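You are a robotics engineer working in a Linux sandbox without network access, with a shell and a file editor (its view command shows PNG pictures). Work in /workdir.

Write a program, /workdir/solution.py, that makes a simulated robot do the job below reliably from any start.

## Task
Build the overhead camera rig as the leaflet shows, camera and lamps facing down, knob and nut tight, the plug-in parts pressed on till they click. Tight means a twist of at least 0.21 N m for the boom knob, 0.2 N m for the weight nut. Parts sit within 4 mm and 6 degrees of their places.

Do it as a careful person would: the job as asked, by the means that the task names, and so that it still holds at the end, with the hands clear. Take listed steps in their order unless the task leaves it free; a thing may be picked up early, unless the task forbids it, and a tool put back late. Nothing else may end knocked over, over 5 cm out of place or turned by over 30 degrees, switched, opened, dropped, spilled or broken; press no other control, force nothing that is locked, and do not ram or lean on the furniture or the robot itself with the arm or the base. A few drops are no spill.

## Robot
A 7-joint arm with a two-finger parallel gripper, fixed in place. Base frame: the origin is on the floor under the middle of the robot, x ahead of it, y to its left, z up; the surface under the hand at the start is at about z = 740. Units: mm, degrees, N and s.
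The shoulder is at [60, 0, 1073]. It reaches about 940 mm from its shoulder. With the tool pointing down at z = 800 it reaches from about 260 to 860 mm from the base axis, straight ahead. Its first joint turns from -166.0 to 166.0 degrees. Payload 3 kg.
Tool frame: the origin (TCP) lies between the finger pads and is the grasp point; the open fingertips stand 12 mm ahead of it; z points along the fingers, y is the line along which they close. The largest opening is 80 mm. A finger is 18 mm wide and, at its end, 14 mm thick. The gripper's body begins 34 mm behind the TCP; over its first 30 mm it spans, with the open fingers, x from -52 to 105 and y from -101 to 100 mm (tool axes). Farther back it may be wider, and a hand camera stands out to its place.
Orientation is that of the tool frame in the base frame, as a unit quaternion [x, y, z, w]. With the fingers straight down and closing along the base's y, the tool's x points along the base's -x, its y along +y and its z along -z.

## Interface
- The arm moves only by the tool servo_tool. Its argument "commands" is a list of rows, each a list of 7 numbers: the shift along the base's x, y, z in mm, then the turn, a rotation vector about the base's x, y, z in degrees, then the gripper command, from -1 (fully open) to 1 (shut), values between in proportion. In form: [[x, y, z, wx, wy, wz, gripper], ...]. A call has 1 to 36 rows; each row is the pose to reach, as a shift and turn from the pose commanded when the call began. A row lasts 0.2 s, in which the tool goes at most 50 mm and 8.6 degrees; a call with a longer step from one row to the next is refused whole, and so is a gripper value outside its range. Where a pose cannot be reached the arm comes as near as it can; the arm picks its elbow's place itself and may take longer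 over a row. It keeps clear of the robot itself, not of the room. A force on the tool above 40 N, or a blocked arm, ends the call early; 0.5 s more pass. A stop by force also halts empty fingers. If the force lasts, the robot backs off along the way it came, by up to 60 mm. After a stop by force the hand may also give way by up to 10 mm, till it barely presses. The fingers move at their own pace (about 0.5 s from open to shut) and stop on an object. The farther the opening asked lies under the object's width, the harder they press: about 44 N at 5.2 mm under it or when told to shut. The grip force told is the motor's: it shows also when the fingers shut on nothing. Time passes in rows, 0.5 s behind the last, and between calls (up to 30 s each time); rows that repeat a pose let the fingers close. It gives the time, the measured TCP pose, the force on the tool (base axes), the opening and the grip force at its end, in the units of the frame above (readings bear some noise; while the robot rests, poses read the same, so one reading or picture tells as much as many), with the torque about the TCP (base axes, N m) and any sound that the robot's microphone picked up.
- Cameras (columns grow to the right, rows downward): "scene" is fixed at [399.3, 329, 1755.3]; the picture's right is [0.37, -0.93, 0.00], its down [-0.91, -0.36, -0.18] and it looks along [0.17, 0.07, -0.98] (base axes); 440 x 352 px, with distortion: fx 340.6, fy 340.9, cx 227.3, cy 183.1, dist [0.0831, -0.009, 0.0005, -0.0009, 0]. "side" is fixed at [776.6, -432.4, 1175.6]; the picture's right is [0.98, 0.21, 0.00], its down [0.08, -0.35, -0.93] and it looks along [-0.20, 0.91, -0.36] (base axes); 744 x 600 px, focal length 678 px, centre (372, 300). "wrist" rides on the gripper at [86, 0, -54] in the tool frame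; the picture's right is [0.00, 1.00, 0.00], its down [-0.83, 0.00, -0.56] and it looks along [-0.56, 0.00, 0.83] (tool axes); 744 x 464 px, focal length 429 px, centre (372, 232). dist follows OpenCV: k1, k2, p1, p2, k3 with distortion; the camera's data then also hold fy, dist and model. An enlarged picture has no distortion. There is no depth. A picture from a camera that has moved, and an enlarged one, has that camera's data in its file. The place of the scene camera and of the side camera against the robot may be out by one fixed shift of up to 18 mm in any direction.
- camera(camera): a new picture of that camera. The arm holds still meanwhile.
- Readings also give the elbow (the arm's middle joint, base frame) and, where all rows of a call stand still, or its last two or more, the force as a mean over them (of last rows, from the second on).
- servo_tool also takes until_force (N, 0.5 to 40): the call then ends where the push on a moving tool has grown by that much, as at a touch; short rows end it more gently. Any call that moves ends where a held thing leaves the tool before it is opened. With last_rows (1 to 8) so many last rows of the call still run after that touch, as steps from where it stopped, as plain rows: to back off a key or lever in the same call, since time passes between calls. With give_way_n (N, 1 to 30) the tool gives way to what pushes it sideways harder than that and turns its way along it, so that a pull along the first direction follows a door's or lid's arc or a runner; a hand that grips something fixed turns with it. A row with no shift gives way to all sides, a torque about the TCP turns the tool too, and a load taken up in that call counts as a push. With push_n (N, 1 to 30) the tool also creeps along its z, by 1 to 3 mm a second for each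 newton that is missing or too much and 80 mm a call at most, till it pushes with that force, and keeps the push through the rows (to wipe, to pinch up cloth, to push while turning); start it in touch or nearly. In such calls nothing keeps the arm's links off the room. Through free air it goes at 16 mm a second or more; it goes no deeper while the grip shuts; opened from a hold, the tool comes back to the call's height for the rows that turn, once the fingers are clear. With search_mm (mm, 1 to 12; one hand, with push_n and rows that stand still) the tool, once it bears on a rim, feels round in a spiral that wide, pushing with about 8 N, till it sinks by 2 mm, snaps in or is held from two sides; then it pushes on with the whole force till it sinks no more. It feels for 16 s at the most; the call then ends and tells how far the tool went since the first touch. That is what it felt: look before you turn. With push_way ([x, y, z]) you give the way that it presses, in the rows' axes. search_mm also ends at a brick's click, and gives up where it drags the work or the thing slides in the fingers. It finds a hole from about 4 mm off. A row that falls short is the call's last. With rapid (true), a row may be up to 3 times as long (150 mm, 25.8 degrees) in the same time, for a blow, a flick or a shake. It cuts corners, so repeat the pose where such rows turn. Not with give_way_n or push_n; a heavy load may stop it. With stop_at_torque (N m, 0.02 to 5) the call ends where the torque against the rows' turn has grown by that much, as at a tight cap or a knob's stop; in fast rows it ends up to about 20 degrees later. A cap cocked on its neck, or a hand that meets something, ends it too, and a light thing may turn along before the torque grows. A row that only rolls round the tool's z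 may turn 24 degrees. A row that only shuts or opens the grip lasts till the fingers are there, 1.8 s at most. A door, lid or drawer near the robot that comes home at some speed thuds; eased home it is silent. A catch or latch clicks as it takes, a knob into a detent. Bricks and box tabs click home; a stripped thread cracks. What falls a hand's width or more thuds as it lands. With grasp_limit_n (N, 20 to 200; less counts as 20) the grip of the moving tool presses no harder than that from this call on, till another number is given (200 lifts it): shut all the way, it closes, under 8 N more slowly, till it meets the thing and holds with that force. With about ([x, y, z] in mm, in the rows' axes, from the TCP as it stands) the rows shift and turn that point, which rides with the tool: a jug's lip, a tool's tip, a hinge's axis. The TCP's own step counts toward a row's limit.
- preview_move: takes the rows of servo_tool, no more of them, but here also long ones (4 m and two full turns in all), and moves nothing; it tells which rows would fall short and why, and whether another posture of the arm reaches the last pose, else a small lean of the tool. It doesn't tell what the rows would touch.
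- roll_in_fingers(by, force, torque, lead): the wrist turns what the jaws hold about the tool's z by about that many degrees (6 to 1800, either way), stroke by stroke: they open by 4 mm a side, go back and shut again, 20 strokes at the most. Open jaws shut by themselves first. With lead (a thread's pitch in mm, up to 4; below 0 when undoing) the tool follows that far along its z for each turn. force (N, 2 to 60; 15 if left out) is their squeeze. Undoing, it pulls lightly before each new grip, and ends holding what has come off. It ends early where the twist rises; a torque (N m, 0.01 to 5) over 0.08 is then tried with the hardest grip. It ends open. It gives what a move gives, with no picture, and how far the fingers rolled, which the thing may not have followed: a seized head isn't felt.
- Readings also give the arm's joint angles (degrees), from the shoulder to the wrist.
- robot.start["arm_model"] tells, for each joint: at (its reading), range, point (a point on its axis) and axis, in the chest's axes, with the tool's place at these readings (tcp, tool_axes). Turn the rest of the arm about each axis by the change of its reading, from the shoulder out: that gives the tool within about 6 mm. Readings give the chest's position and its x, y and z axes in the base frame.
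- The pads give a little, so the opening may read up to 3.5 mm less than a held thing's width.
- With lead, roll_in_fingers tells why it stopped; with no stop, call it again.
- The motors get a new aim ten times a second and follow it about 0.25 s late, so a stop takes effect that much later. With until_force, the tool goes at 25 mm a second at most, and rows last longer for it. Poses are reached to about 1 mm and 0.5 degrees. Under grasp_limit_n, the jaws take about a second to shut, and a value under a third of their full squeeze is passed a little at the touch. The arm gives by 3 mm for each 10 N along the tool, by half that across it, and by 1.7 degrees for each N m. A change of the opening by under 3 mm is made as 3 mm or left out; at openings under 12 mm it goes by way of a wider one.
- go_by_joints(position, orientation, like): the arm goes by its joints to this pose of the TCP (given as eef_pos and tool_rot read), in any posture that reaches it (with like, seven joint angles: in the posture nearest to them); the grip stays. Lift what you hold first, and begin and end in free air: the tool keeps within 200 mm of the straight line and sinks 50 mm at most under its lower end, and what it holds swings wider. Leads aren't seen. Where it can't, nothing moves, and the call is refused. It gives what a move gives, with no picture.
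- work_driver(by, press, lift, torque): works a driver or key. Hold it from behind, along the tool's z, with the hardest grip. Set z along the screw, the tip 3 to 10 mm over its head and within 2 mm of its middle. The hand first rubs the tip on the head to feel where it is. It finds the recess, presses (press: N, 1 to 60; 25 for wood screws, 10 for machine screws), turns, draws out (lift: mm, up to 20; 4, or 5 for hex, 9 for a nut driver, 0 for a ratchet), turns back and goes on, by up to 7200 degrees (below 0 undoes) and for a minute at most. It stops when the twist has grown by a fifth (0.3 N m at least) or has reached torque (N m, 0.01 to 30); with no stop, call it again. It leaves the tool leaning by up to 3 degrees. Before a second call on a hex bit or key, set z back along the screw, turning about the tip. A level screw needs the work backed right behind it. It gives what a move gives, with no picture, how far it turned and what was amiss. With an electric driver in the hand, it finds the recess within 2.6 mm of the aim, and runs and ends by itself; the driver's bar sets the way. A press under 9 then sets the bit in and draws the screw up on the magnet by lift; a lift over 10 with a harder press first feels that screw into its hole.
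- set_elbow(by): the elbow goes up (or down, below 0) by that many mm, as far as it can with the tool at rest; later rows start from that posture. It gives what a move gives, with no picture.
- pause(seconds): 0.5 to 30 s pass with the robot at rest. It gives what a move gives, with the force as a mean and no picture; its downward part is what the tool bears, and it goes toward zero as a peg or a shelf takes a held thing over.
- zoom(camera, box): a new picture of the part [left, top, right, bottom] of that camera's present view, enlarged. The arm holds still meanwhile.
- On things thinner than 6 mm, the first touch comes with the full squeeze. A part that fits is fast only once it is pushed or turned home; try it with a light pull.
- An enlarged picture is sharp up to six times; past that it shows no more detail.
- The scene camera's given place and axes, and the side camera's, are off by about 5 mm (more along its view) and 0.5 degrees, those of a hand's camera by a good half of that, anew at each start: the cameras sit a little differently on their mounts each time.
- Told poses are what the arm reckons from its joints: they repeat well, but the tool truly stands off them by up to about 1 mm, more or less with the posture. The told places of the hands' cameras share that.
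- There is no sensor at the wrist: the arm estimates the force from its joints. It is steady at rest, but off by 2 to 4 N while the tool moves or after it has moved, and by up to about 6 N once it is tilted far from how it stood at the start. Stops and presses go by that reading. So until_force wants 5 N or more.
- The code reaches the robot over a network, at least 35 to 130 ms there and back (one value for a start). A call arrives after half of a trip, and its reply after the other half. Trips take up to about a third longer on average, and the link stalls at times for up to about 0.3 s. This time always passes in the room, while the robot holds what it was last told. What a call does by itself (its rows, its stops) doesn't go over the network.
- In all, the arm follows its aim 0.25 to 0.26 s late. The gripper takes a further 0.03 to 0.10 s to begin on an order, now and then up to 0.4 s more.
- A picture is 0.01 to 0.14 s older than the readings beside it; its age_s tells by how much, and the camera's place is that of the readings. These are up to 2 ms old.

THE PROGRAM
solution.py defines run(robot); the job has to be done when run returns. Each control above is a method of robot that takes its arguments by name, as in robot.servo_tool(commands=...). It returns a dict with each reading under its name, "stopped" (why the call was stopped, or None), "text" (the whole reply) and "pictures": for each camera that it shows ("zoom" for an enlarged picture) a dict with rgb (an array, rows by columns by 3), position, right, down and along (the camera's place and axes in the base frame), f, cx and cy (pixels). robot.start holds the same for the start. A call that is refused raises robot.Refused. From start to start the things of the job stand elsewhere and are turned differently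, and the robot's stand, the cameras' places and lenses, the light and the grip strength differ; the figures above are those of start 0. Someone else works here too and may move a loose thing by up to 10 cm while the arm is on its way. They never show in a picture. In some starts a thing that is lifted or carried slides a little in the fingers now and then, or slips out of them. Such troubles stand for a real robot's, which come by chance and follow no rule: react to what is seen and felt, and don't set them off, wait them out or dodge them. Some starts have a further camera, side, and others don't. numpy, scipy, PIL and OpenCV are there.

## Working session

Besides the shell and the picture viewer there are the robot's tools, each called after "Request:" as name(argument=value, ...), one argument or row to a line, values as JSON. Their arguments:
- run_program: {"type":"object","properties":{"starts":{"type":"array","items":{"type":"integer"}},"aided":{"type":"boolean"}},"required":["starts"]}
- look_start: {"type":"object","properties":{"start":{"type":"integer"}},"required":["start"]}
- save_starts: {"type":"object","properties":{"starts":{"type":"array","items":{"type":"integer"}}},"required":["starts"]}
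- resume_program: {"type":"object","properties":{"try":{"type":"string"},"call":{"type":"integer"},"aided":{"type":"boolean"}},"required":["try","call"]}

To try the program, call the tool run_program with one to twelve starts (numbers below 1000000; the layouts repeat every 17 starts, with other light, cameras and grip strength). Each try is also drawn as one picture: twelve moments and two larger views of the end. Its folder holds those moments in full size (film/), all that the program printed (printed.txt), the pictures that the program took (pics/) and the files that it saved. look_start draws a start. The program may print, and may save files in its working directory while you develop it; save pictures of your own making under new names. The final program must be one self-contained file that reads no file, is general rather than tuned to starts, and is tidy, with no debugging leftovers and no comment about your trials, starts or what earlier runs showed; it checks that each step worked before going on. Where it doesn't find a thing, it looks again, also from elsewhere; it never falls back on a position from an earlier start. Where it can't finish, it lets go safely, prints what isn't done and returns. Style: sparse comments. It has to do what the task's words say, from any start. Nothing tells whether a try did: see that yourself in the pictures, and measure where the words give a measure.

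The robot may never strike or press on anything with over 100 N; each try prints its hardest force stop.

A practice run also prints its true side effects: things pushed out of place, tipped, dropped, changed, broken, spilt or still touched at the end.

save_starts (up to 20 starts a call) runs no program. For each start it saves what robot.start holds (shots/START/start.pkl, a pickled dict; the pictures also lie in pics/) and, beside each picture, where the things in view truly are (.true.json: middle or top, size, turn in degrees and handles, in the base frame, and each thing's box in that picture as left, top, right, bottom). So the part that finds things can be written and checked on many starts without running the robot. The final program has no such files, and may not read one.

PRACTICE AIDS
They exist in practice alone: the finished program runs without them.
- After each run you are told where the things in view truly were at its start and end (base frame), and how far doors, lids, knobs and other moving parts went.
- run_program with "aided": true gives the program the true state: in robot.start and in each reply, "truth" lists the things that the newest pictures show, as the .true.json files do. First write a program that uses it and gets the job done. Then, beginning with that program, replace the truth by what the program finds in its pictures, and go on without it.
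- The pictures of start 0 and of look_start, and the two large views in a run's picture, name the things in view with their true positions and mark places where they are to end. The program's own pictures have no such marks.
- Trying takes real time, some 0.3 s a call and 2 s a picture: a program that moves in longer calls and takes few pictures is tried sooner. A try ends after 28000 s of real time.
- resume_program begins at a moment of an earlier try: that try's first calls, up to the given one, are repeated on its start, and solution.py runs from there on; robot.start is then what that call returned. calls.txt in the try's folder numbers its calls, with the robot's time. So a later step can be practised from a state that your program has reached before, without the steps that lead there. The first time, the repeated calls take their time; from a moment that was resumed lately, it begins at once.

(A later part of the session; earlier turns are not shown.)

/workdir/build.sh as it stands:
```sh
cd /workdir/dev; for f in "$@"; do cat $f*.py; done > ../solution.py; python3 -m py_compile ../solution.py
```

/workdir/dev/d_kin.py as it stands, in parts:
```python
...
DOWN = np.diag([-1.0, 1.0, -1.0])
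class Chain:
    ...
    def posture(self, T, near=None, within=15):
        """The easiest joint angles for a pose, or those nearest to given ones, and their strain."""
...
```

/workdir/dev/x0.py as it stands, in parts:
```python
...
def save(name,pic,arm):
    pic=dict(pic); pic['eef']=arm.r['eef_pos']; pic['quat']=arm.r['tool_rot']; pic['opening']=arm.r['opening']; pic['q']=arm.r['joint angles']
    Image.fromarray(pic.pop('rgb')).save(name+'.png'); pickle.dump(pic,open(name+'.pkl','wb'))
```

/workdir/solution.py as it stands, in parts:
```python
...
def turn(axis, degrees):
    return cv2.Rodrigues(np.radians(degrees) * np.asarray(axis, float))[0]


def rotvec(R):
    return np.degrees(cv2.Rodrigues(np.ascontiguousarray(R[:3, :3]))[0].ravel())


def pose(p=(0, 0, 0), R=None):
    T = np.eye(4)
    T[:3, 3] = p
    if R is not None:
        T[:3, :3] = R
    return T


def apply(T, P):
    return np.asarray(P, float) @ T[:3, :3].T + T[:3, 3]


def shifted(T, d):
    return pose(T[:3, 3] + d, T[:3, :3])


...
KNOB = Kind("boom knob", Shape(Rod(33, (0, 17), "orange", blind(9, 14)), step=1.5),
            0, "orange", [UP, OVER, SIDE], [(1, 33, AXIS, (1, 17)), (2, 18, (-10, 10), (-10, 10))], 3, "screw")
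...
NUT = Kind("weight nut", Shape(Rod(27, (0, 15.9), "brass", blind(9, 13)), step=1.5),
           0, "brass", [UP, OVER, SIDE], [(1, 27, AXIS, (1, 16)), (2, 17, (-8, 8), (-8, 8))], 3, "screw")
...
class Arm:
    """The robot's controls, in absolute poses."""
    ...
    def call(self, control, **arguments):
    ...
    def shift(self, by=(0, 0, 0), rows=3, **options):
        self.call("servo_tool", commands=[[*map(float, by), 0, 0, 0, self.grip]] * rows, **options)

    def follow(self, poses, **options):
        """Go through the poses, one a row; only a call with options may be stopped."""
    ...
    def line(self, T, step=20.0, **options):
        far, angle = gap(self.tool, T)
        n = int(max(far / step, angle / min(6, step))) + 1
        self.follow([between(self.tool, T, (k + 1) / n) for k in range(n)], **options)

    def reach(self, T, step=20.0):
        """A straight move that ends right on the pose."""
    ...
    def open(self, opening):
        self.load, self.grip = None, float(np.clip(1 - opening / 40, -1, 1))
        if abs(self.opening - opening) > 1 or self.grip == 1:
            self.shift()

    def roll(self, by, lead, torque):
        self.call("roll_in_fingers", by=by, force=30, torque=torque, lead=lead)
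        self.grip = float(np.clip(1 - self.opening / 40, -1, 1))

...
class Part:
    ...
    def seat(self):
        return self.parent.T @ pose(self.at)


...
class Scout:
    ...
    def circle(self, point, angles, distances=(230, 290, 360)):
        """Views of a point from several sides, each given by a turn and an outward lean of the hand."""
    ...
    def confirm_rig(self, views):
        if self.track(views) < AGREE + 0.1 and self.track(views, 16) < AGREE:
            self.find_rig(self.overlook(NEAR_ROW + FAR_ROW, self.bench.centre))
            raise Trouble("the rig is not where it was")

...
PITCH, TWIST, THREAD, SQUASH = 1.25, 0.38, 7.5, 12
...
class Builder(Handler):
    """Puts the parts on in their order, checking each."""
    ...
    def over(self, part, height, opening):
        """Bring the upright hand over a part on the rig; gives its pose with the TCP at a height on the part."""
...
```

```bash
cd /workdir && cat > dev/zz_tight.py <<'E'


_note2 = Arm.note
def note2(self, reply):
    _note2(self, reply); DEV["torque"] = np.array(reply["ft_torque"]); DEV["reply"] = reply
Arm.note = note2
def yaw_of(arm, name):
    for cam in ("scene", "wrist"):
        t = arm.robot.camera(camera=cam).get("truth") or []
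        t = t.get("things", t) if isinstance(t, dict) else t
        y = {x["name"]: x["yaw"] for x in t if isinstance(x, dict) and "name" in x}
        if name in y and "boom arm" in y: return (y["boom arm"] - y[name]) % 360
    return np.nan
_inspect = Builder.inspect
def inspect(self, part):
    _inspect(self, part)
    if part.kind in (KNOB, NUT) and part.built and not DEV.get(part.kind.name):
        DEV[part.kind.name] = True
        arm, name, wide = self.arm, "boom knob" if part.kind is KNOB else "weight nut", part.kind.grips[0][1] + 10
        tool = self.over(part, 15.5, wide + 2)
        for sign in (1, -1):
            T = pose(tool[:3, 3], turn(Z, sign * arm.q[6]) @ tool[:3, :3])
            q = self.chain.posture(T, arm.q, 5)[0]
            if q is not None and abs(q[6]) < 60: tool = T; break
        arm.reach(shifted(tool, 35 * Z), 8); arm.reach(tool, 5)
        y0 = yaw_of(arm, name); rel = lambda: round(float((yaw_of(arm, name) - y0 + 270) % 360 - 270))
        log("Q", arm.q, list(DEV["reply"]))
        for k in range(8):
            arm.reach(tool, 5); arm.call("roll_in_fingers", by=-90 - 7 * k, force=60, torque=1.0, lead=-PITCH); arm.grip = 1 - arm.opening / 40
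            ys = [rel()]
            for by in (900, 60, 60):
                arm.reach(pose(tool[:3, 3], turn(Z, rotvec(arm.tool[:3, :3] @ DOWN)[2]) @ DOWN), 5); t = DEV["t"]
                arm.roll(by if by < 900 else 360, PITCH, TWIST); ys.append((rel(), int(bool(arm.stopped)), int(DEV["tail"] or 0), round(DEV["t"] - t)))
            log("STOPS", name, ys, arm.sounds)
        top = ys[-1][0]
        for k in range(3):
            arm.reach(tool, 5); arm.open(0); arm.shift(); seen = []; start = arm.tool
            for a in list(range(3, 61, 3)) + list(range(57, -13, -3)):
                arm.follow([pose(start[:3, 3], turn(Z, a) @ start[:3, :3])])
                seen.append((a, rel(), round(float(DEV["torque"][2]), 2), round(float(rotvec(arm.tool @ inv(start))[2] - a), 2)))
            log("CURVE", name, arm.squeeze, seen, arm.sounds); arm.open(wide)
        arm.line(shifted(arm.tool, 60 * Z), 10)
        if part.kind is NUT: raise RuntimeError("test over")
        self.confirm_rig(self.circle(apply(self.base.T, 100 * Z), [(-60, -5), (60, -5)], (300, 370, 440)))
Builder.inspect = inspect
E
sh build.sh a_ b_ c_ d_k e_ f_ g_ h_ i_ j_ k_ z_d zz_ && python3 -c "import ast;ast.parse(open('/workdir/solution.py').read())"; grep -n "def posture" -A12 dev/d_kin.py
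```

```text
59:    def posture(self, T, near=None, within=15):
60-        """The easiest joint angles for a pose, or those nearest to given ones, and their strain."""
61-        q = self.solutions(T)
62-        if not len(q):
63-            return None, np.inf
64-        strain = self.strain(q)
65-        best = np.argmin(strain if near is None else strain + np.sum((q - near) ** 2, axis=1) / within ** 2)
66-        return q[best], strain[best]
67-
68:    def postures(self, T):
69-        """Workable postures for a pose, with the elbow in different places, the easiest first."""
70-        q = self.solutions(T)
71-        strain = self.strain(q) if len(q) else np.zeros(0)
72-        while len(q) and strain.min() < 11:
73-            best = q[strain.argmin()]
74-            yield best, strain.min()
75-            strain[np.abs(q[:, 6] - best[6]) < 14] = np.inf
```

Request:
run_program(
  starts=[155,222,191,219],
  aided=true,
)

```text
start 155: the program ran to its end; ended at 2542 s after 1185 calls; force stops 0; side effects: none; picture: runs/046_start155/film.png
truly, at the start (base frame, mm): rig base middle [638.0, -125.0, 761.0], turned -90.0 degrees; boom arm middle [758.0, -252.0, 768.0], turned -90.0 degrees; counterweight middle [622.0, -336.0, 745.0], turned 76.0 degrees; counterweight middle [702.0, -3.0, 745.0], turned 15.0 degrees; counterweight middle [783.0, 28.0, 745.0], turned -11.0 degrees; small camera middle [410.0, -385.0, 761.0], turned -18.0 degrees; puck lamp middle [605.0, -11.0, 755.0], turned 35.0 degrees; puck lamp middle [537.0, 163.0, 755.0], turned 64.0 degrees; thick pole middle [532.0, -73.0, 753.0], turned 83.0 degrees; thin pole middle [868.0, 106.0, 796.0], turned -92.0 degrees; boom knob middle [677.0, 110.0, 749.0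], turned -116.0 degrees; weight nut middle [545.0, 57.0, 748.0], turned 34.0 degrees; camera battery middle [804.0, -81.0, 749.0], turned 124.0 degrees; plug-in microphone middle [561.0, -270.0, 750.0], turned 14.0 degrees; foam windshield middle [514.0, -409.0, 755.0], turned 153.0 degrees
truly, at the end (base frame, mm): rig base middle [640.0, -119.0, 761.0], turned -118.0 degrees; boom arm middle [604.0, -97.0, 953.0], turned 149.0 degrees; counterweight middle [700.0, -156.0, 964.0], turned 27.0 degrees; counterweight middle [700.0, -155.0, 944.0], turned -2.0 degrees; counterweight middle [700.0, -156.0, 954.0], turned 131.0 degrees; small camera middle [410.0, -385.0, 761.0], turned -18.0 degrees; puck lamp middle [605.0, -11.0, 755.0], turned 35.0 degrees; puck lamp middle [537.0, 163.0, 755.0], turned 64.0 degrees; thick pole middle [640.0, -119.0, 813.0], turned -118.0 degrees; thin pole middle [640.0, -119.0, 902.0], turned 62.0 degrees; boom knob middle [640.0, -119.0, 954.0], turned 128.0 degrees; weight nut middle [700.0, -156.0, 978.0], turned 7.0 degrees; camera battery middle [804.0, -81.0, 749.0], turned 124.0 degrees; plug-in microphone middle [561.0, -270.0, 750.0], turned 14.0 degrees; foam windshield middle [514.0, -409.0, 755.0], turned 153.0 degrees
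Stopped: test over.
Not done: camera, battery, lamp, lamp, microphone, windshield

start 222: the program ran to its end; ended at 3142 s after 1506 calls; force stops 1, the hardest at 46 N; side effects: none; picture: runs/046_start222/film.png
truly, at the start (base frame, mm): rig base middle [646.0, 520.0, 761.0], turned 152.0 degrees; boom arm middle [822.0, 324.0, 768.0], turned -44.0 degrees; counterweight middle [432.0, 587.0, 745.0], turned -31.0 degrees; counterweight middle [448.0, 473.0, 745.0], turned -50.0 degrees; counterweight middle [374.0, 450.0, 745.0], turned -141.0 degrees; small camera middle [502.0, 247.0, 761.0], turned -83.0 degrees; puck lamp middle [382.0, 543.0, 755.0], turned -32.0 degrees; puck lamp middle [582.0, 647.0, 755.0], turned 13.0 degrees; thick pole middle [348.0, 351.0, 753.0], turned -34.0 degrees; thin pole middle [499.0, 565.0, 796.0], turned -51.0 degrees; boom knob middle [762.0, 174.0, 749.0], turned 107.0 degrees; weight nut middle [687.0, 184.0, 748.0], turned -127.0 degrees; camera battery middle [535.0, 333.0, 749.0], turned 133.0 degrees; plug-in microphone middle [659.0, 63.0, 750.0], turned -88.0 degrees; foam windshield middle [797.0, 131.0, 755.0], turned -125.0 degrees
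truly, at the end (base frame, mm): rig base middle [718.0, -54.0, 761.0], turned 100.0 degrees; boom arm middle [711.0, -13.0, 953.0], turned 99.0 degrees; counterweight middle [729.0, -123.0, 964.0], turned 54.0 degrees; counterweight middle [729.0, -123.0, 944.0], turned -117.0 degrees; counterweight middle [729.0, -124.0, 954.0], turned -104.0 degrees; small camera middle [696.0, 79.0, 938.0], turned -81.0 degrees; puck lamp middle [634.0, 68.0, 938.0], turned 174.0 degrees; puck lamp middle [758.0, 89.0, 938.0], turned 128.0 degrees; thick pole middle [718.0, -54.0, 813.0], turned -80.0 degrees; thin pole middle [718.0, -54.0, 902.0], turned -170.0 degrees; boom knob middle [718.0, -54.0, 954.0], turned 142.0 degrees; weight nut middle [729.0, -123.0, 978.0], turned 130.0 degrees; camera battery middle [696.0, 79.0, 965.0], turned 99.0 degrees; plug-in microphone middle [708.0, 7.0, 963.0], turned -62.0 degrees; foam windshield middle [708.0, 7.0, 984.0], turned 154.0 degrees
The rig is built.

start 191: the program ran to its end; ended at 2224 s after 1085 calls; force stops 0; side effects: none; picture: runs/046_start191/film.png
truly, at the start (base frame, mm): rig base middle [626.0, -127.0, 761.0], turned -91.0 degrees; boom arm middle [766.0, -260.0, 768.0], turned -91.0 degrees; counterweight middle [462.0, -72.0, 745.0], turned 123.0 degrees; counterweight middle [454.0, 23.0, 745.0], turned -17.0 degrees; counterweight middle [610.0, 7.0, 745.0], turned -135.0 degrees; small camera middle [670.0, -476.0, 761.0], turned 96.0 degrees; puck lamp middle [536.0, 62.0, 755.0], turned -100.0 degrees; puck lamp middle [699.0, 125.0, 755.0], turned -5.0 degrees; thick pole middle [414.0, 126.0, 753.0], turned -44.0 degrees; thin pole middle [619.0, 130.0, 796.0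], turned -63.0 degrees; boom knob middle [493.0, -142.0, 749.0], turned 93.0 degrees; weight nut middle [777.0, -49.0, 748.0], turned -4.0 degrees; camera battery middle [589.0, -246.0, 749.0], turned 80.0 degrees; plug-in microphone middle [559.0, -392.0, 750.0], turned 135.0 degrees; foam windshield middle [834.0, -425.0, 755.0], turned -26.0 degrees
truly, at the end (base frame, mm): rig base middle [650.0, -130.0, 761.0], turned -47.0 degrees; boom arm middle [619.0, -158.0, 953.0], turned -137.0 degrees; counterweight middle [701.0, -82.0, 954.0], turned 86.0 degrees; counterweight middle [702.0, -82.0, 964.0], turned -87.0 degrees; counterweight middle [702.0, -82.0, 944.0], turned -78.0 degrees; small camera middle [670.0, -476.0, 761.0], turned 96.0 degrees; puck lamp middle [536.0, 62.0, 755.0], turned -100.0 degrees; puck lamp middle [699.0, 125.0, 755.0], turned -5.0 degrees; thick pole middle [650.0, -130.0, 813.0], turned -47.0 degrees; thin pole middle [650.0, -130.0, 902.0], turned 133.0 degrees; boom knob middle [650.0, -130.0, 954.0], turned 8.0 degrees; weight nut middle [701.0, -82.0, 978.0], turned 77.0 degrees; camera battery middle [589.0, -246.0, 749.0], turned 80.0 degrees; plug-in microphone middle [559.0, -392.0, 750.0], turned 135.0 degrees; foam windshield middle [352.0, -507.0, 755.0], turned 124.0 degrees
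Stopped: test over.
Not done: camera, battery, lamp, lamp, microphone, windshield

start 219: the program ran to its end; ended at 1620 s after 849 calls; force stops 3, the hardest at 48 N; side effects: none; picture: runs/046_start219/film.png
truly, at the start (base frame, mm): rig base middle [638.0, -75.0, 761.0], turned -90.0 degrees; boom arm middle [758.0, -202.0, 768.0], turned -90.0 degrees; counterweight middle [567.0, 40.0, 745.0], turned 58.0 degrees; counterweight middle [490.0, 60.0, 745.0], turned -79.0 degrees; counterweight middle [790.0, 50.0, 745.0], turned -165.0 degrees; small camera middle [451.0, -163.0, 761.0], turned -74.0 degrees; puck lamp middle [604.0, 132.0, 755.0], turned -33.0 degrees; puck lamp middle [738.0, 147.0, 755.0], turned -34.0 degrees; thick pole middle [702.0, 24.0, 753.0], turned 131.0 degrees; thin pole middle [687.0, 248.0, 796.0], turned -92.0 degrees; boom knob middle [690.0, -420.0, 749.0], turned 9.0 degrees; weight nut middle [533.0, -145.0, 748.0], turned 105.0 degrees; camera battery middle [476.0, -31.0, 749.0], turned 53.0 degrees; plug-in microphone middle [586.0, -257.0, 750.0], turned -34.0 degrees; foam windshield middle [792.0, -361.0, 755.0], turned -7.0 degrees
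truly, at the end (base frame, mm): rig base middle [622.0, -103.0, 761.0], turned -99.0 degrees; boom arm middle [627.0, -61.0, 953.0], turned 84.0 degrees; counterweight middle [567.0, 40.0, 745.0], turned 58.0 degrees; counterweight middle [465.0, -307.0, 745.0], turned 10.0 degrees; counterweight middle [446.0, -427.0, 745.0], turned 151.0 degrees; small camera middle [451.0, -163.0, 761.0], turned -74.0 degrees; puck lamp middle [604.0, 132.0, 755.0], turned -33.0 degrees; puck lamp middle [738.0, 147.0, 755.0], turned -34.0 degrees; thick pole middle [622.0, -102.0, 813.0], turned -99.0 degrees; thin pole middle [622.0, -102.0, 902.0], turned 171.0 degrees; boom knob middle [622.0, -102.0, 954.0], turned 66.0 degrees; weight nut middle [533.0, -145.0, 748.0], turned 105.0 degrees; camera battery middle [476.0, -31.0, 749.0], turned 53.0 degrees; plug-in microphone middle [586.0, -257.0, 750.0], turned -34.0 degrees; foam windshield middle [792.0, -361.0, 755.0], turned -7.0 degrees
Stopped: the rig is not where it was.
Not done: counterweight, counterweight, counterweight, weight nut, camera, battery, lamp, lamp, microphone, windshield
```

```bash
cd /workdir && cp final_v3.py solution.py; for s in 155 222 191 219; do echo == $s; grep -E "STOPS|TROUBLE" runs/046_start$s/log.txt | cut -c1-200; done
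```

```text
== 155
563|50 STOPS boom knob [-90, (4, 1, 89, 15), (4, 1, 1, 12), (3, 1, 2, 12)] 
627|50 STOPS boom knob [-92, (2, 1, 86, 16), (2, 1, 12, 13), (3, 1, 1, 12)] 
690|50 STOPS boom knob [-101, (-1, 1, 94, 16), (2, 1, 2, 12), (6, 1, 1, 12)] 
752|50 STOPS boom knob [-105, (-1, 1, 88, 16), (4, 1, 1, 12), (5, 1, 1, 12)] 
820|50 STOPS boom knob [-106, (6, 1, 122, 16), (6, 1, 1, 12), (6, 1, 1, 12)] 
885|50 STOPS boom knob [-118, (-2, 1, 112, 16), (1, 1, 2, 12), (4, 1, 1, 12)] 
951|50 STOPS boom knob [-128, (-1, 1, 115, 16), (2, 1, 1, 12), (4, 1, 2, 12)] 
1013|50 STOPS boom knob [-135, (-1, 1, 140, 16), (4, 1, 1, 12), (5, 1, 1, 12)] 
1080|50 TROUBLE the arm does not reach its aim [ 637. -126.  958.] 44.1 3.1
1340|92 TROUBLE the weight nut slipped out of the fingers [637. 128. 787.] 0.0 22.4
1828|109 STOPS weight nut [-80, (-5, 1, 261, 29), (-4, 0, 60, 8), (-4, 0, 60, 15)] 
1903|109 STOPS weight nut [-95, (-5, 0, 360, 22), (-5, 0, 60, 14), (-4, 0, 60, 15)] 
1982|109 STOPS weight nut [-103, (-5, 0, 360, 24), (-4, 0, 60, 15), (-4, 0, 60, 15)] 
2062|109 STOPS weight nut [-110, (-4, 0, 360, 23), (-4, 0, 60, 14), (-4, 0, 60, 15)] 
2132|109 STOPS weight nut [-116, (-4, 0, 360, 22), (-4, 0, 60, 8), (-4, 0, 60, 14)] 
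2204|109 STOPS weight nut [-123, (-5, 0, 360, 21), (-5, 0, 60, 15), (-4, 0, 60, 7)] 
2271|109 STOPS weight nut [-130, (-2, 1, 159, 17), (-2, 0, 60, 8), (-1, 0, 60, 14)] 
2341|109 STOPS weight nut [-135, (-2, 0, 360, 22), (-2, 0, 60, 8), (-2, 0, 60, 14)] 
== 222
734|64 STOPS boom knob [-90, (0, 1, 85, 14), (0, 1, 1, 12), (2, 1, 1, 12)] 
792|64 STOPS boom knob [-94, (-3, 1, 85, 15), (-1, 1, 1, 12), (4, 1, 1, 12)] 
858|64 STOPS boom knob [-94, (3, 1, 88, 15), (6, 1, 1, 13), (10, 1, 1, 12)] 
922|64 STOPS boom knob [-100, (0, 1, 85, 14), (-6, 1, 1, 12), (-2, 1, 1, 12)] 
986|64 STOPS boom knob [-119, (-3, 1, 114, 16), (-2, 1, 1, 12), (0, 1, 2, 12)] 
1051|64 STOPS boom knob [-125, (0, 1, 135, 16), (0, 1, 1, 12), (-2, 1, 2, 12)] 
1118|64 STOPS boom knob [-134, (-3, 1, 140, 16), (-5, 1, 1, 13), (-2, 1, 1, 12)] 
1184|64 STOPS boom knob [-141, (-1, 1, 133, 16), (-1, 1, 1, 12), (-3, 1, 1, 12)] 
2184|115 STOPS weight nut [3, (4, 1, 298, 30), (4, 0, 60, 8), (4, 0, 60, 14)] 
2261|115 STOPS weight nut [4, (4, 1, 308, 31), (4, 0, 60, 8), (5, 0, 60, 14)] 
2343|115 STOPS weight nut [4, (5, 0, 360, 24), (5, 0, 60, 15), (5, 0, 60, 15)] 
2419|115 STOPS weight nut [4, (5, 0, 360, 21), (4, 0, 60, 14), (5, 0, 60, 14)] 
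2498|115 STOPS weight nut [4, (5, 0, 360, 22), (5, 0, 60, 15), (4, 0, 60, 15)] 
2572|115 STOPS weight nut [5, (4, 0, 360, 25), (4, 0, 60, 8), (5, 0, 60, 14)] 
2643|115 STOPS weight nut [-65, (-5, 0, 360, 20), (-4, 0, 60, 7), (-4, 0, 60, 14)] 
2711|115 STOPS weight nut [-134, (-4, 1, 148, 16), (-3, 0, 60, 8), (-3, 0, 60, 14)] 
2746|115 TROUBLE the arm was stopped: stopped in row 2: the force on the tool passed its limit at 46 N (the readings are from after the stop); the commanded pose is now the measured one [ 708. -128.  
== 191
378|50 TROUBLE the boom knob is not where it was [ 432. -406.  820.] 46.7 0.1
431|58 TROUBLE the arm does not reach its aim [ 448. -471.  761.] 46.7 0.2
725|69 STOPS boom knob [-90, (-6, 1, 89, 15), (-2, 1, 1, 12), (-1, 1, 1, 12)] 
790|69 STOPS boom knob [-93, (-3, 1, 97, 16), (-3, 1, 2, 12), (-3, 1, 1, 12)] 
856|69 STOPS boom knob [-107, (-4, 1, 113, 15), (-3, 1, 1, 12), (-3, 1, 1, 12)] 
922|69 STOPS boom knob [-114, (0, 1, 113, 16), (0, 1, 1, 12), (0, 1, 1, 13)] 
986|69 STOPS boom knob [-118, (-6, 1, 109, 16), (-4, 1, 1, 12), (-4, 1, 2, 12)] 
1053|69 STOPS boom knob [-129, (-5, 1, 135, 16), (-3, 1, 1, 12), (-1, 1, 1, 12)] 
1058|69 TROUBLE the arm does not reach its aim [ 625. -130.  962.] 48.6 0.1
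1602|113 STOPS weight nut [-89, (1, 0, 360, 22), (2, 0, 60, 15), (2, 0, 60, 15)] 
1680|113 STOPS weight nut [-82, (2, 0, 360, 22), (3, 0, 60, 15), (3, 0, 60, 15)] 
1759|113 STOPS weight nut [-88, (1, 0, 360, 21), (2, 0, 60, 15), (2, 0, 60, 14)] 
1825|113 STOPS weight nut [-98, (0, 1, 137, 17), (0, 0, 60, 8), (1, 0, 60, 15)] 
1899|113 STOPS weight nut [-104, (1, 0, 360, 22), (1, 0, 60, 8), (2, 0, 60, 14)] 
1964|113 STOPS weight nut [28, (28, 1, 41, 29), (28, 1, 0, 2), (28, 1, 0, 2)] 
1992|113 STOPS weight nut [28, (28, 1, 0, 2), (28, 1, 0, 2), (28, 1, 0, 2)] 
2016|113 STOPS weight nut [28, (28, 1, 0, 2), (28, 1, 0, 2), (28, 1, 0, 2)] 
== 219
604|50 STOPS boom knob [-88, (-1, 1, 64, 15), (-1, 1, 1, 12), (-1, 1, 1, 12)] 
667|50 STOPS boom knob [-93, (-1, 1, 100, 17), (-1, 1, 1, 12), (-1, 1, 1, 12)] 
733|50 STOPS boom knob [-100, (1, 1, 102, 17), (1, 1, 1, 12), (1, 1, 1, 12)] 
801|50 STOPS boom knob [-105, (-1, 1, 88, 16), (-2, 1, 1, 13), (-2, 1, 1, 12)] 
867|50 STOPS boom knob [-116, (-2, 1, 122, 17), (-2, 1, 1, 12), (-2, 1, 1, 12)] 
931|50 STOPS boom knob [-123, (-1, 1, 111, 16), (-1, 1, 1, 13), (-1, 1, 1, 12)] 
997|50 STOPS boom knob [-129, (4, 1, 114, 16), (3, 1, 21, 13), (3, 1, 1, 12)] 
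1063|50 STOPS boom knob [-110, (2, 1, 88, 16), (2, 1, 1, 12), (2, 1, 1, 12)] 
1361|59 TROUBLE the counterweight does not go in [ 649. -134. 1008.] 37.6 41.4
1394|63 TROUBLE the counterweight does not go in [ 650. -134. 1008.] 37.6 41.3
1426|67 TROUBLE the counterweight does not go in [ 649. -134. 1008.] 37.6 40.3
1461|69 TROUBLE the arm was stopped: stopped in row 19: the force on the tool passed its limit at 47 N (the readings are from after the stop); the commanded pose is now the measured one [774. -50. 955
1465|69 TROUBLE the arm was stopped: stopped in row 7: the force on the tool passed its limit at 43 N (the readings are from after the stop); the commanded pose is now the measured one [800. -15. 928.
1468|69 TROUBLE the arm was stopped: stopped in row 6: the force on the tool passed its limit at 48 N (the readings are from after the stop); the commanded pose is now the measured one [802.  33. 902.
1488|71 TROUBLE the arm was stopped: stopped in row 3: the arm was blocked (hand on something outside); the commanded pose is now the measured one [798.  49. 768.] 53.6 0.1
1514|73 TROUBLE the arm was stopped: stopped in row 3: the arm was blocked (hand on something outside); the commanded pose is now the measured one [797.  50. 767.] 53.6 0.0
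1530|75 TROUBLE the arm was stopped: stopped in row 4: the arm was blocked (hand on something outside); the commanded pose is now the measured one [796.  50. 766.] 53.6 0.0
1589|86 TROUBLE the rig is not where it was [ 553. -166. 1171.] 37.7 40.8
```

```bash
cd /workdir && cat > /tmp/curve.py <<'E'
import re,ast,glob,numpy as np,cv2
from PIL import Image
W,H=400,300; tiles=[]
for name in ('boom knob','weight nut'):
    row=[]
    for s in (155,222,191,219):
        im=np.full((H,W,3),255,np.uint8); px=lambda a,t:(int((a+70)/100*W),int(H-(t+0.7)/1.5*H))
        for t in np.arange(-.6,.81,.2): cv2.line(im,px(-70,t),px(30,t),(220,220,220) if abs(t)>.01 else (0,0,0)); cv2.putText(im,f'{t:.1f}',px(-70,t),0,.35,(0,0,0))
        for a in range(-60,31,10): cv2.line(im,px(a,-.7),px(a,.8),(220,220,220)); cv2.putText(im,str(a),px(a,-.68),0,.35,(0,0,0))
        for l in open(f'/workdir/runs/046_start{s}/log.txt'):
            if 'CURVE '+name in l:
                d=np.array(ast.literal_eval(l[l.index('['):l.rindex(']')+1]),float)
                for i,(a,y,t,e) in enumerate(d): cv2.circle(im,px(y,t),2,(0,0,255) if i<20 else (255,0,0),-1)
        cv2.putText(im,f'{s} {name}',(120,14),0,.5,(0,0,0)); row.append(im)
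    tiles.append(np.hstack(row))
Image.fromarray(np.vstack(tiles)).save('/tmp/m.png')
E
python3 /tmp/curve.py; grep CURVE runs/046_start191/log.txt | tail -1 | cut -c1-1300
```

```text
2214|113 CURVE weight nut 33.9 [(3, 28, -0.03, 0.23), (6, 28, 0.04, -0.02), (9, 28, 0.06, -0.04), (12, 28, -0.11, 0.17), (15, 28, 0.01, -0.19), (18, 28, 0.01, -0.1), (21, 28, 0.02, 0.12), (24, 28, -0.02, -0.12), (27, 28, -0.01, 0.01), (30, 28, 0.0, 0.14), (33, 28, -0.1, -0.19), (36, 28, -0.08, -0.04), (39, 28, 0.0, 0.15), (42, 28, -0.08, -0.01), (45, 28, 0.01, 0.22), (48, 28, 0.04, -0.14), (51, 28, 0.08, 0.01), (54, 28, -0.06, 0.06), (57, 28, 0.06, -0.07), (60, 28, 0.01, 0.17), (57, 28, 0.1, -0.17), (54, 28, 0.04, 0.06), (51, 28, 0.08, 0.01), (48, 28, 0.1, -0.14), (45, 28, 0.08, 0.11), (42, 28, 0.07, -0.01), (39, 28, 0.05, 0.15), (36, 28, 0.08, 0.09), (33, 28, 0.08, 0.04), (30, 28, 0.09, -0.22), (27, 28, -0.03, 0.01), (24, 28, -0.14, -0.01), (21, 28, -0.09, 0.01), (18, 28, 0.0, -0.1), (15, 28, -0.06, 0.03), (12, 28, -0.04, -0.06), (9, 28, -0.03, 0.19), (6, 28, 0.0, -0.14), (3, 28, 0.06, 0.11), (0, 28, -0.06, -0.23), (-3, 28, -0.04, 0.0), (-6, 28, 0.02, 0.11), (-9, 28, 0.02, -0.14), (-12, 28, 0.01, 0.07)] 
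```

View /tmp/m.png

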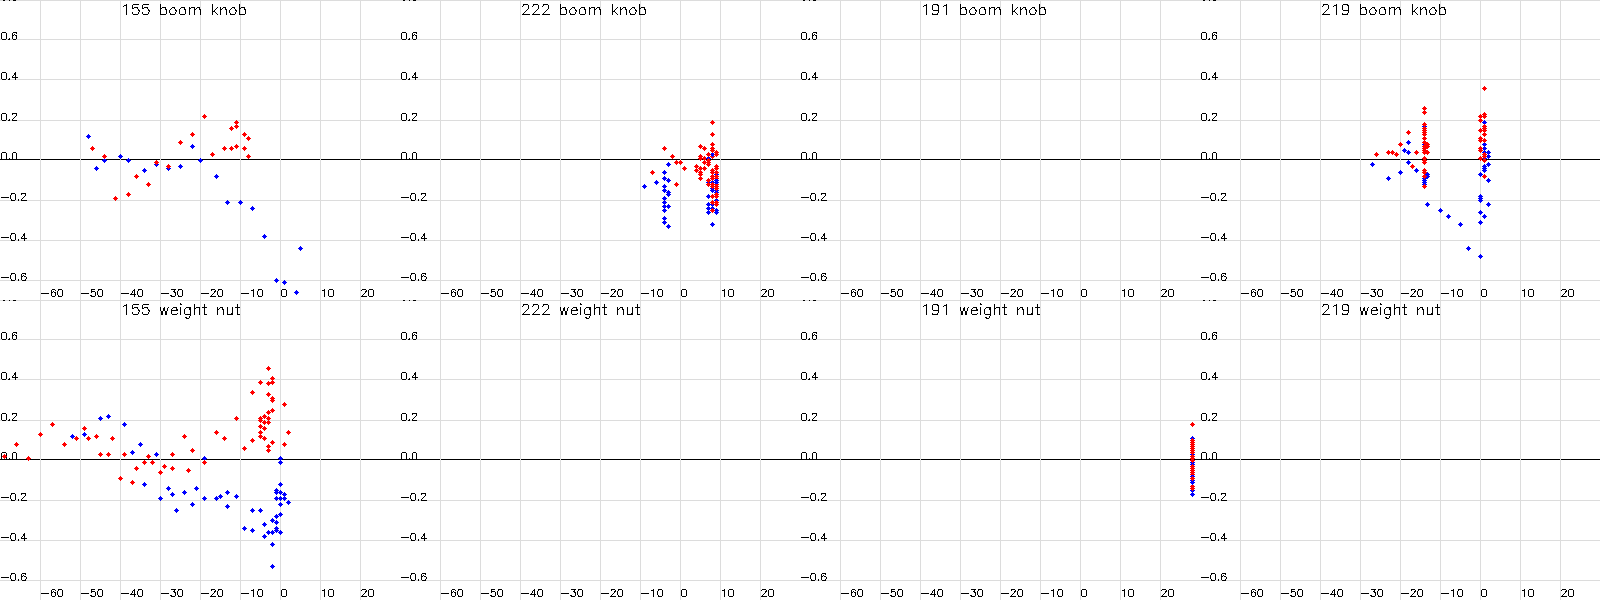

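```bash
cd /workdir && python3 - <<'E'
import ast,numpy as np
for s,name in ((155,'boom knob'),(219,'boom knob'),(222,'boom knob'),(155,'weight nut')):
    for l in open(f'/workdir/runs/046_start{s}/log.txt'):
        if 'CURVE '+name in l:
            d=np.array(ast.literal_eval(l[l.index('['):l.rindex(']')+1]),float)
            print(s,l[:l.index('[')]); print('  ang',' '.join(f'{int(x):3d}' for x in d[:,1])); print('  trq',' '.join(f'{int(round(x*100)):3d}' for x in d[:,2]))
E
grep " Q " runs/046_start155/log.txt | cut -c1-500; grep -E " roll " runs/046_start{155,191,219,222}/log.txt | cut -c1-170
```

```text
155 1074|50 CURVE boom knob 43.6 
  ang   5   4   1  -1  -4  -7 -10 -13 -16 -20 -22 -25 -28 -31 -34 -38 -40 -44 -46 -48 -47 -44 -41 -38 -36 -33 -31 -28 -25 -22 -19 -17 -14 -12 -12 -11 -11 -11 -12 -11  -9  -8  -8  -9
  trq -44 -66 -61 -60 -38 -24 -21 -21  -8   0   7  -3  -4  -2  -5   0   2   0  -4  12   6   2 -19 -17  -8 -12  -1  -3   9  13  22   3   6  16   6   7  17  19  16  19  13  11   2   6
219 1131|50 CURVE boom knob 39.2 
  ang   1   2   2   2   1   2   2   1   1   1   1   1   1   1   1   1   1   1   0   1   1   1   1   0   0   1   1   1   0   1   1   0   1   1   1   1   1   0   0   0   0   1   1   1
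  trq -28 -22 -10   4  16   2  -2   0   8   6  -3  19   1   1   8  -5  -4   4   1  -3  36  17  10   1  11   2   0  16  20  22  23  22  15  16  15  13  10  15  10   5   6  -8   3   3
219 1200|50 CURVE boom knob 40.8 
  ang   0   0   0   0   0   0   0  -3  -5  -8 -10 -14 -16 -18 -18 -18 -19 -20 -23 -27 -26 -23 -22 -21 -21 -20 -18 -17 -16 -14 -14 -14 -14 -14 -14 -14 -14 -14 -14 -14 -14 -13 -13 -14
  trq -31 -19 -20 -18  -7 -26 -48 -44 -32 -28 -25 -13  -5   4  -1   9   5  -6  -9  -2   3   4   4   3   3   8  14  -3   4   4   6  18   8   4  13  24  26  15  18  17  17   7   4   1
219 1269|50 CURVE boom knob 40.5 
  ang -13 -14 -14 -14 -13 -14 -14 -14 -14 -14 -13 -14 -14 -14 -14 -14 -14 -14 -14 -14 -14 -14 -14 -14 -14 -13 -14 -14 -14 -14 -14 -14 -14 -14 -14 -13 -14 -14 -14 -14 -14 -14 -14 -14
  trq  -8  -9 -13 -10 -22  -5  -6 -12  -5 -12  -7 -11  -8   1   0   8  17   9   1  -9 -13  -5  16  14   7   7   7   9   0   5  -6   7  18  -1   6   8  14  -8   0   0   1   7  14  11
222 1246|64 CURVE boom knob 43.5 
  ang  -3  -3  -3  -3  -3  -4  -4  -3  -4  -3  -4  -4  -4  -4  -4  -4  -4  -4  -6  -9  -7  -7  -4  -2  -1  -1   0   1   4   4   5   5   5   5   6   5   5   5   6   6   5   7   8   8
  trq -33 -16 -23  -2 -10 -23 -15 -17 -13 -17  -9 -19 -29 -23 -21 -25 -31  -6 -11 -13  -6  -6   6   2  -1 -12  -1  -4  -3  -5   2   7  -4   2   1  -6  -7   1  -1   6  -9  -1   2   5
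222 1310|64 CURVE boom knob 44.0 
  ang   8   8   8   8   8   8   8   7   8   7   8   8   7   7   7   8   7   7   8   7   7   7   7   7   7   6   7   7   8   8   8   8   9   9   8   8   9   9   9   9   9   9   9   9
  trq -32 -14 -18 -32 -24 -21 -15 -10 -22   1   3  -8 -22 -11 -26 -21 -18 -24 -18 -18 -10   0   3 -10 -12  -4  -2  -2   6  19   8  13   3 -12   5  -9  -4  -3  -8  -9  -6  -7   4  -7
222 1373|64 CURVE boom knob 34.0 
  ang   9   8   8   8   9   9   9   9   9   9   9   9   9   9   9   9   9   9   9   9   9   9   8   9   9   9   9   9   9   8   8   8   8   8   8   8   9   9   9   9   8   8   8   8
  trq  -7 -11 -15  -9 -10 -10 -16 -21 -26 -20 -11 -17 -17 -25  -8 -14 -15 -25 -16 -20 -13 -18 -21 -17  -6 -22 -21 -14  -4 -18 -13 -25  -8  -5 -12 -12 -14 -18  -8 -18 -12  -6  -9  -9
155 2406|109 CURVE weight nut 44.1 
  ang  -1  -2  -2  -4  -7 -11 -13 -16 -19 -22 -26 -28 -31 -35 -72 -75 -78 -81 -84 -87 -84 -81 -78 -75 -72 -69 -66 -63 -60 -57 -54 -51 -48 -45 -42 -39 -36 -33 -30 -27 -24   2   1   1
  trq -34 -53 -42 -32 -25 -18 -16 -19 -19 -22 -25 -14   3   8  11   7   1  -1  -5 -24 -12 -12 -10  -6  -5   2   8   1  13  18   8  11  11   3  11   3  -4   2  -6   3  12  14  28   8
155 2470|109 CURVE weight nut 44.0 
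  ang   2   1   1   0   0   0   0   0   0   0   0   0  -1  -1  -1  -1  -1  -2  -3  -5  -5  -5  -5  -4  -4  -4  -5  -4  -3  -3  -3  -3  -3  -3  -3  -3  -2  -3  -3  -2  -2  -2  -2  -2
  trq -21 -19 -17 -22 -22 -19   1  -1 -12 -27 -16 -36 -35 -34 -19 -15 -16 -30 -36 -25  12  21  20  22  11  11  14  22  38  46  38  33  24  19   7   5   9  21  38  41  39  25  31  30
155 2532|109 CURVE weight nut 44.6 
  ang  -1  -1  -2  -4  -7  -9 -13 -15 -19 -21 -24 -27 -30 -34 -37 -39 -43 -45 -49 -52 -49 -46 -43 -40 -37 -34 -32 -29 -27 -23 -22 -19 -16 -14 -11  -9  -7  -7  -5  -5  -5  -4  -4  -4
  trq -31 -28 -36 -38 -35 -34 -23 -18   1 -14 -16 -17 -19 -12   4  18  22  21  13  12  16  12   3  -9 -11  -1  -1  -3  -4  -5   5  -1  14  11  21   6  10  34  39  21  17  16  19  16
502|50 Q [ -5.8  14.8  -6.7 116.2   2.   49.2  -0.5] ['stopped', 'text', 'time', 'eef_pos', 'tool_rot', 'contact_force', 'mean force', 'ft_torque', 'opening', 'finger_force', 'joint angles', 'elbow', "joints allow a turn about the tool's z of", 'chest position', 'chest axes', 'truth', 'pictures']
1760|109 Q [-17.1  23.5   4.   99.   -1.9  57.6   1.1] ['stopped', 'text', 'time', 'eef_pos', 'tool_rot', 'contact_force', 'mean force', 'ft_torque', 'opening', 'finger_force', 'joint angles', 'elbow', "joints allow a turn about the tool's z of", 'chest position', 'chest axes', 'truth', 'pictures']
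runs/046_start155/log.txt:381|47 roll None [ 0.1  0.1 19.6]  920.0
runs/046_start155/log.txt:446|47 roll None [ 0.1 -0.6 16.4]  900.0
runs/046_start155/log.txt:482|47 roll the twist at the wrist rose to the torque asked for [-0.1  0.1 15. ]  322.0
runs/046_start155/log.txt:1493|106 roll None [-0.5  0.8 16.8]  1160.0
runs/046_start155/log.txt:1556|106 roll None [-0.3  1.  13.3]  880.0
runs/046_start155/log.txt:1625|106 roll None [-1.5 -0.5 14.6]  900.0
runs/046_start155/log.txt:1699|106 roll None [-1.4 -2.7 15.2]  900.0
runs/046_start155/log.txt:1741|106 roll the twist at the wrist rose to the torque asked for [-1.7 -1.1 16. ]  272.0
runs/046_start191/log.txt:551|66 roll None [ 0.3  0.7 18.8]  1180.0
runs/046_start191/log.txt:615|66 roll None [ 0.1  0.3 15.4]  900.0
runs/046_start191/log.txt:643|66 roll the twist at the wrist rose to the torque asked for [ 0.9 -0.5 14.9]  86.0
runs/046_start191/log.txt:1396|110 roll None [ 0.1  0.6 18.1]  970.0
runs/046_start191/log.txt:1461|110 roll None [ 0.2  1.2 14.9]  900.0
runs/046_start191/log.txt:1510|110 roll the twist at the wrist rose to the torque asked for [ 0.   0.5 13.2]  401.0
runs/046_start219/log.txt:414|47 roll None [ 0.3 -0.5 18.8]  1070.0
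runs/046_start219/log.txt:480|47 roll None [ 0.3 -0.4 16.5]  900.0
runs/046_start219/log.txt:518|47 roll the twist at the wrist rose to the torque asked for [ 0.5 -0.4 15.4]  184.0
runs/046_start222/log.txt:549|61 roll None [ 0.3 -0.1 20.7]  960.0
runs/046_start222/log.txt:615|61 roll None [ 0.3 -0.9 18.2]  900.0
runs/046_start222/log.txt:654|61 roll the twist at the wrist rose to the torque asked for [-0.3 -0.7 18.3]  296.0
runs/046_start222/log.txt:1756|109 roll None [-0.2  0.1 19.5]  1160.0
runs/046_start222/log.txt:1820|109 roll None [ 0.1  0.  17.4]  880.0
runs/046_start222/log.txt:1892|109 roll None [-0.3  1.1 16. ]  900.0
runs/046_start222/log.txt:1965|109 roll None [-0.5  0.1 14.2]  900.0
runs/046_start222/log.txt:2036|109 roll None [-2.2 -1.6 14.7]  900.0
runs/046_start222/log.txt:2090|112 roll the twist at the wrist rose to the torque asked for [-0.3 -0.5 15.2]  254.0
```

```bash
cd /workdir && cat > dev/zz_tight.py <<'E'


_note2 = Arm.note
def note2(self, reply):
    _note2(self, reply); DEV["torque"] = np.array(reply["ft_torque"])
Arm.note = note2
def yaw_of(arm, name="weight nut"):
    for cam in ("scene", "wrist"):
        t = arm.robot.camera(camera=cam).get("truth") or []
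        t = t.get("things", t) if isinstance(t, dict) else t
        y = {x["name"]: x["yaw"] for x in t if isinstance(x, dict) and "name" in x}
        if name in y and "boom arm" in y: return (y["boom arm"] - y[name]) % 360
    return np.nan
_screw = Builder.screw_down
def screw_down(self, part):
    if part.kind is not NUT: return _screw(self, part)
    arm, total, y0 = self.arm, 0, yaw_of(self.arm)
    spot = apply(part.T, 15.5 * Z); lowest = part.seat[2, 3] + 15.5
    def level(): return pose(spot, turn(Z, rotvec(arm.tool[:3, :3] @ DOWN)[2]) @ DOWN)
    def true(near): return near + (yaw_of(arm) - y0 - near + 180) % 360 - 180
    while total < 2095:
        arm.reach(level(), 5); arm.roll(max(2105 - total, 6), PITCH, TWIST); total = true(total + DEV["tail"])
        spot[2] = max(min(arm.tool[2, 3], lowest + THREAD), lowest); log("N roll", total, arm.stopped)
        if arm.stopped: break
    spot[2] = lowest; tool = level()
    for sign in (1, -1):
        T = pose(spot, turn(Z, sign * (arm.q[6] + 40)) @ tool[:3, :3]); q = self.chain.posture(T, arm.q, 5)[0]
        if q is not None and abs(q[6] + 40) < 10: tool = T; break
    arm.open(38); arm.reach(tool, 5); arm.open(0); arm.shift(); log("N grip", arm.squeeze, arm.opening, arm.q[6])
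    def spin(a): arm.call("servo_tool", commands=[[0, 0, 0, 0, 0, -a, 1]] * 2); return float(DEV["torque"][2])
    curve = []
    for k in range(19):
        spin(5); d = []
        for _ in range(5): d.append(-(spin(-4) - spin(4)) / 2)
        total = true(total); curve.append((int(total), round(float(np.mean(d)), 2)))
        if len(curve) > 3 and curve[-1][0] - curve[-4][0] < 3: break
    log("N curve", curve); more = []
    for h in (18, 15.5, 13.2, 15.5):
        arm.open(38); arm.reach(shifted(tool, (h - 15.5) * Z), 5); arm.open(0); arm.shift()
        for _ in range(3): spin(7)
        total = true(total); more.append((h, int(total)))
    arm.open(38); arm.reach(tool, 5); arm.roll(200, PITCH, TWIST); log("N more", more, true(total), arm.stopped, arm.sounds)
    arm.open(38); arm.line(shifted(arm.tool, 60 * Z), 10)
    raise RuntimeError("test over")
Builder.screw_down = screw_down
E
sh build.sh a_ b_ c_ d_k e_ f_ g_ h_ i_ j_ k_ z_d zz_ && python3 -c "import ast;ast.parse(open('/workdir/solution.py').read())"; for d in runs/0{39,43,45,30,29}_*; do grep -h " grip weight nut" $d/log.txt | head -1 | awk -v d=$d '{print d, $6, $7}'; done | sort -k3 -n | awk '{printf "%s:%s/%s ", substr($1,15), $2, $3}'
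```

```text
137:0.0/23.1 160:25.6/33.1 163:25.9/34.2 165:25.4/34.7 209:25.9/34.9 144:25.5/35.4 182:26.1/35.8 212:25.4/35.9 162:25.7/36.1 145:25.6/36.1 145:25.6/36.5 152:25.7/38.1 125:25.5/38.9 150:25.6/39.1 168:25.8/39.9 147:25.2/40.0 175:25.5/40.3 154:25.8/40.4 149:25.3/41.0 211:25.8/41.0 159:25.5/41.1 211:25.5/41.2 219:25.6/41.2 161:25.5/41.3 141:25.6/41.5 139:25.8/42.0 141:25.6/42.0 188:25.7/42.2 206:26.2/42.4 206:25.9/42.5 205:25.8/42.7 157:25.2/42.8 167:25.7/42.9 194:25.3/42.9 201:26.0/43.2 222:25.8/43.5 143:25.5/43.7 155:25.8/43.7 210:25.3/43.9 128:25.6/44.0 191:25.6/44.0 136:25.6/44.1 155:25.5/44.2 191:25.3/44.5 155:25.8/44.8 148:25.5/45.2 
```

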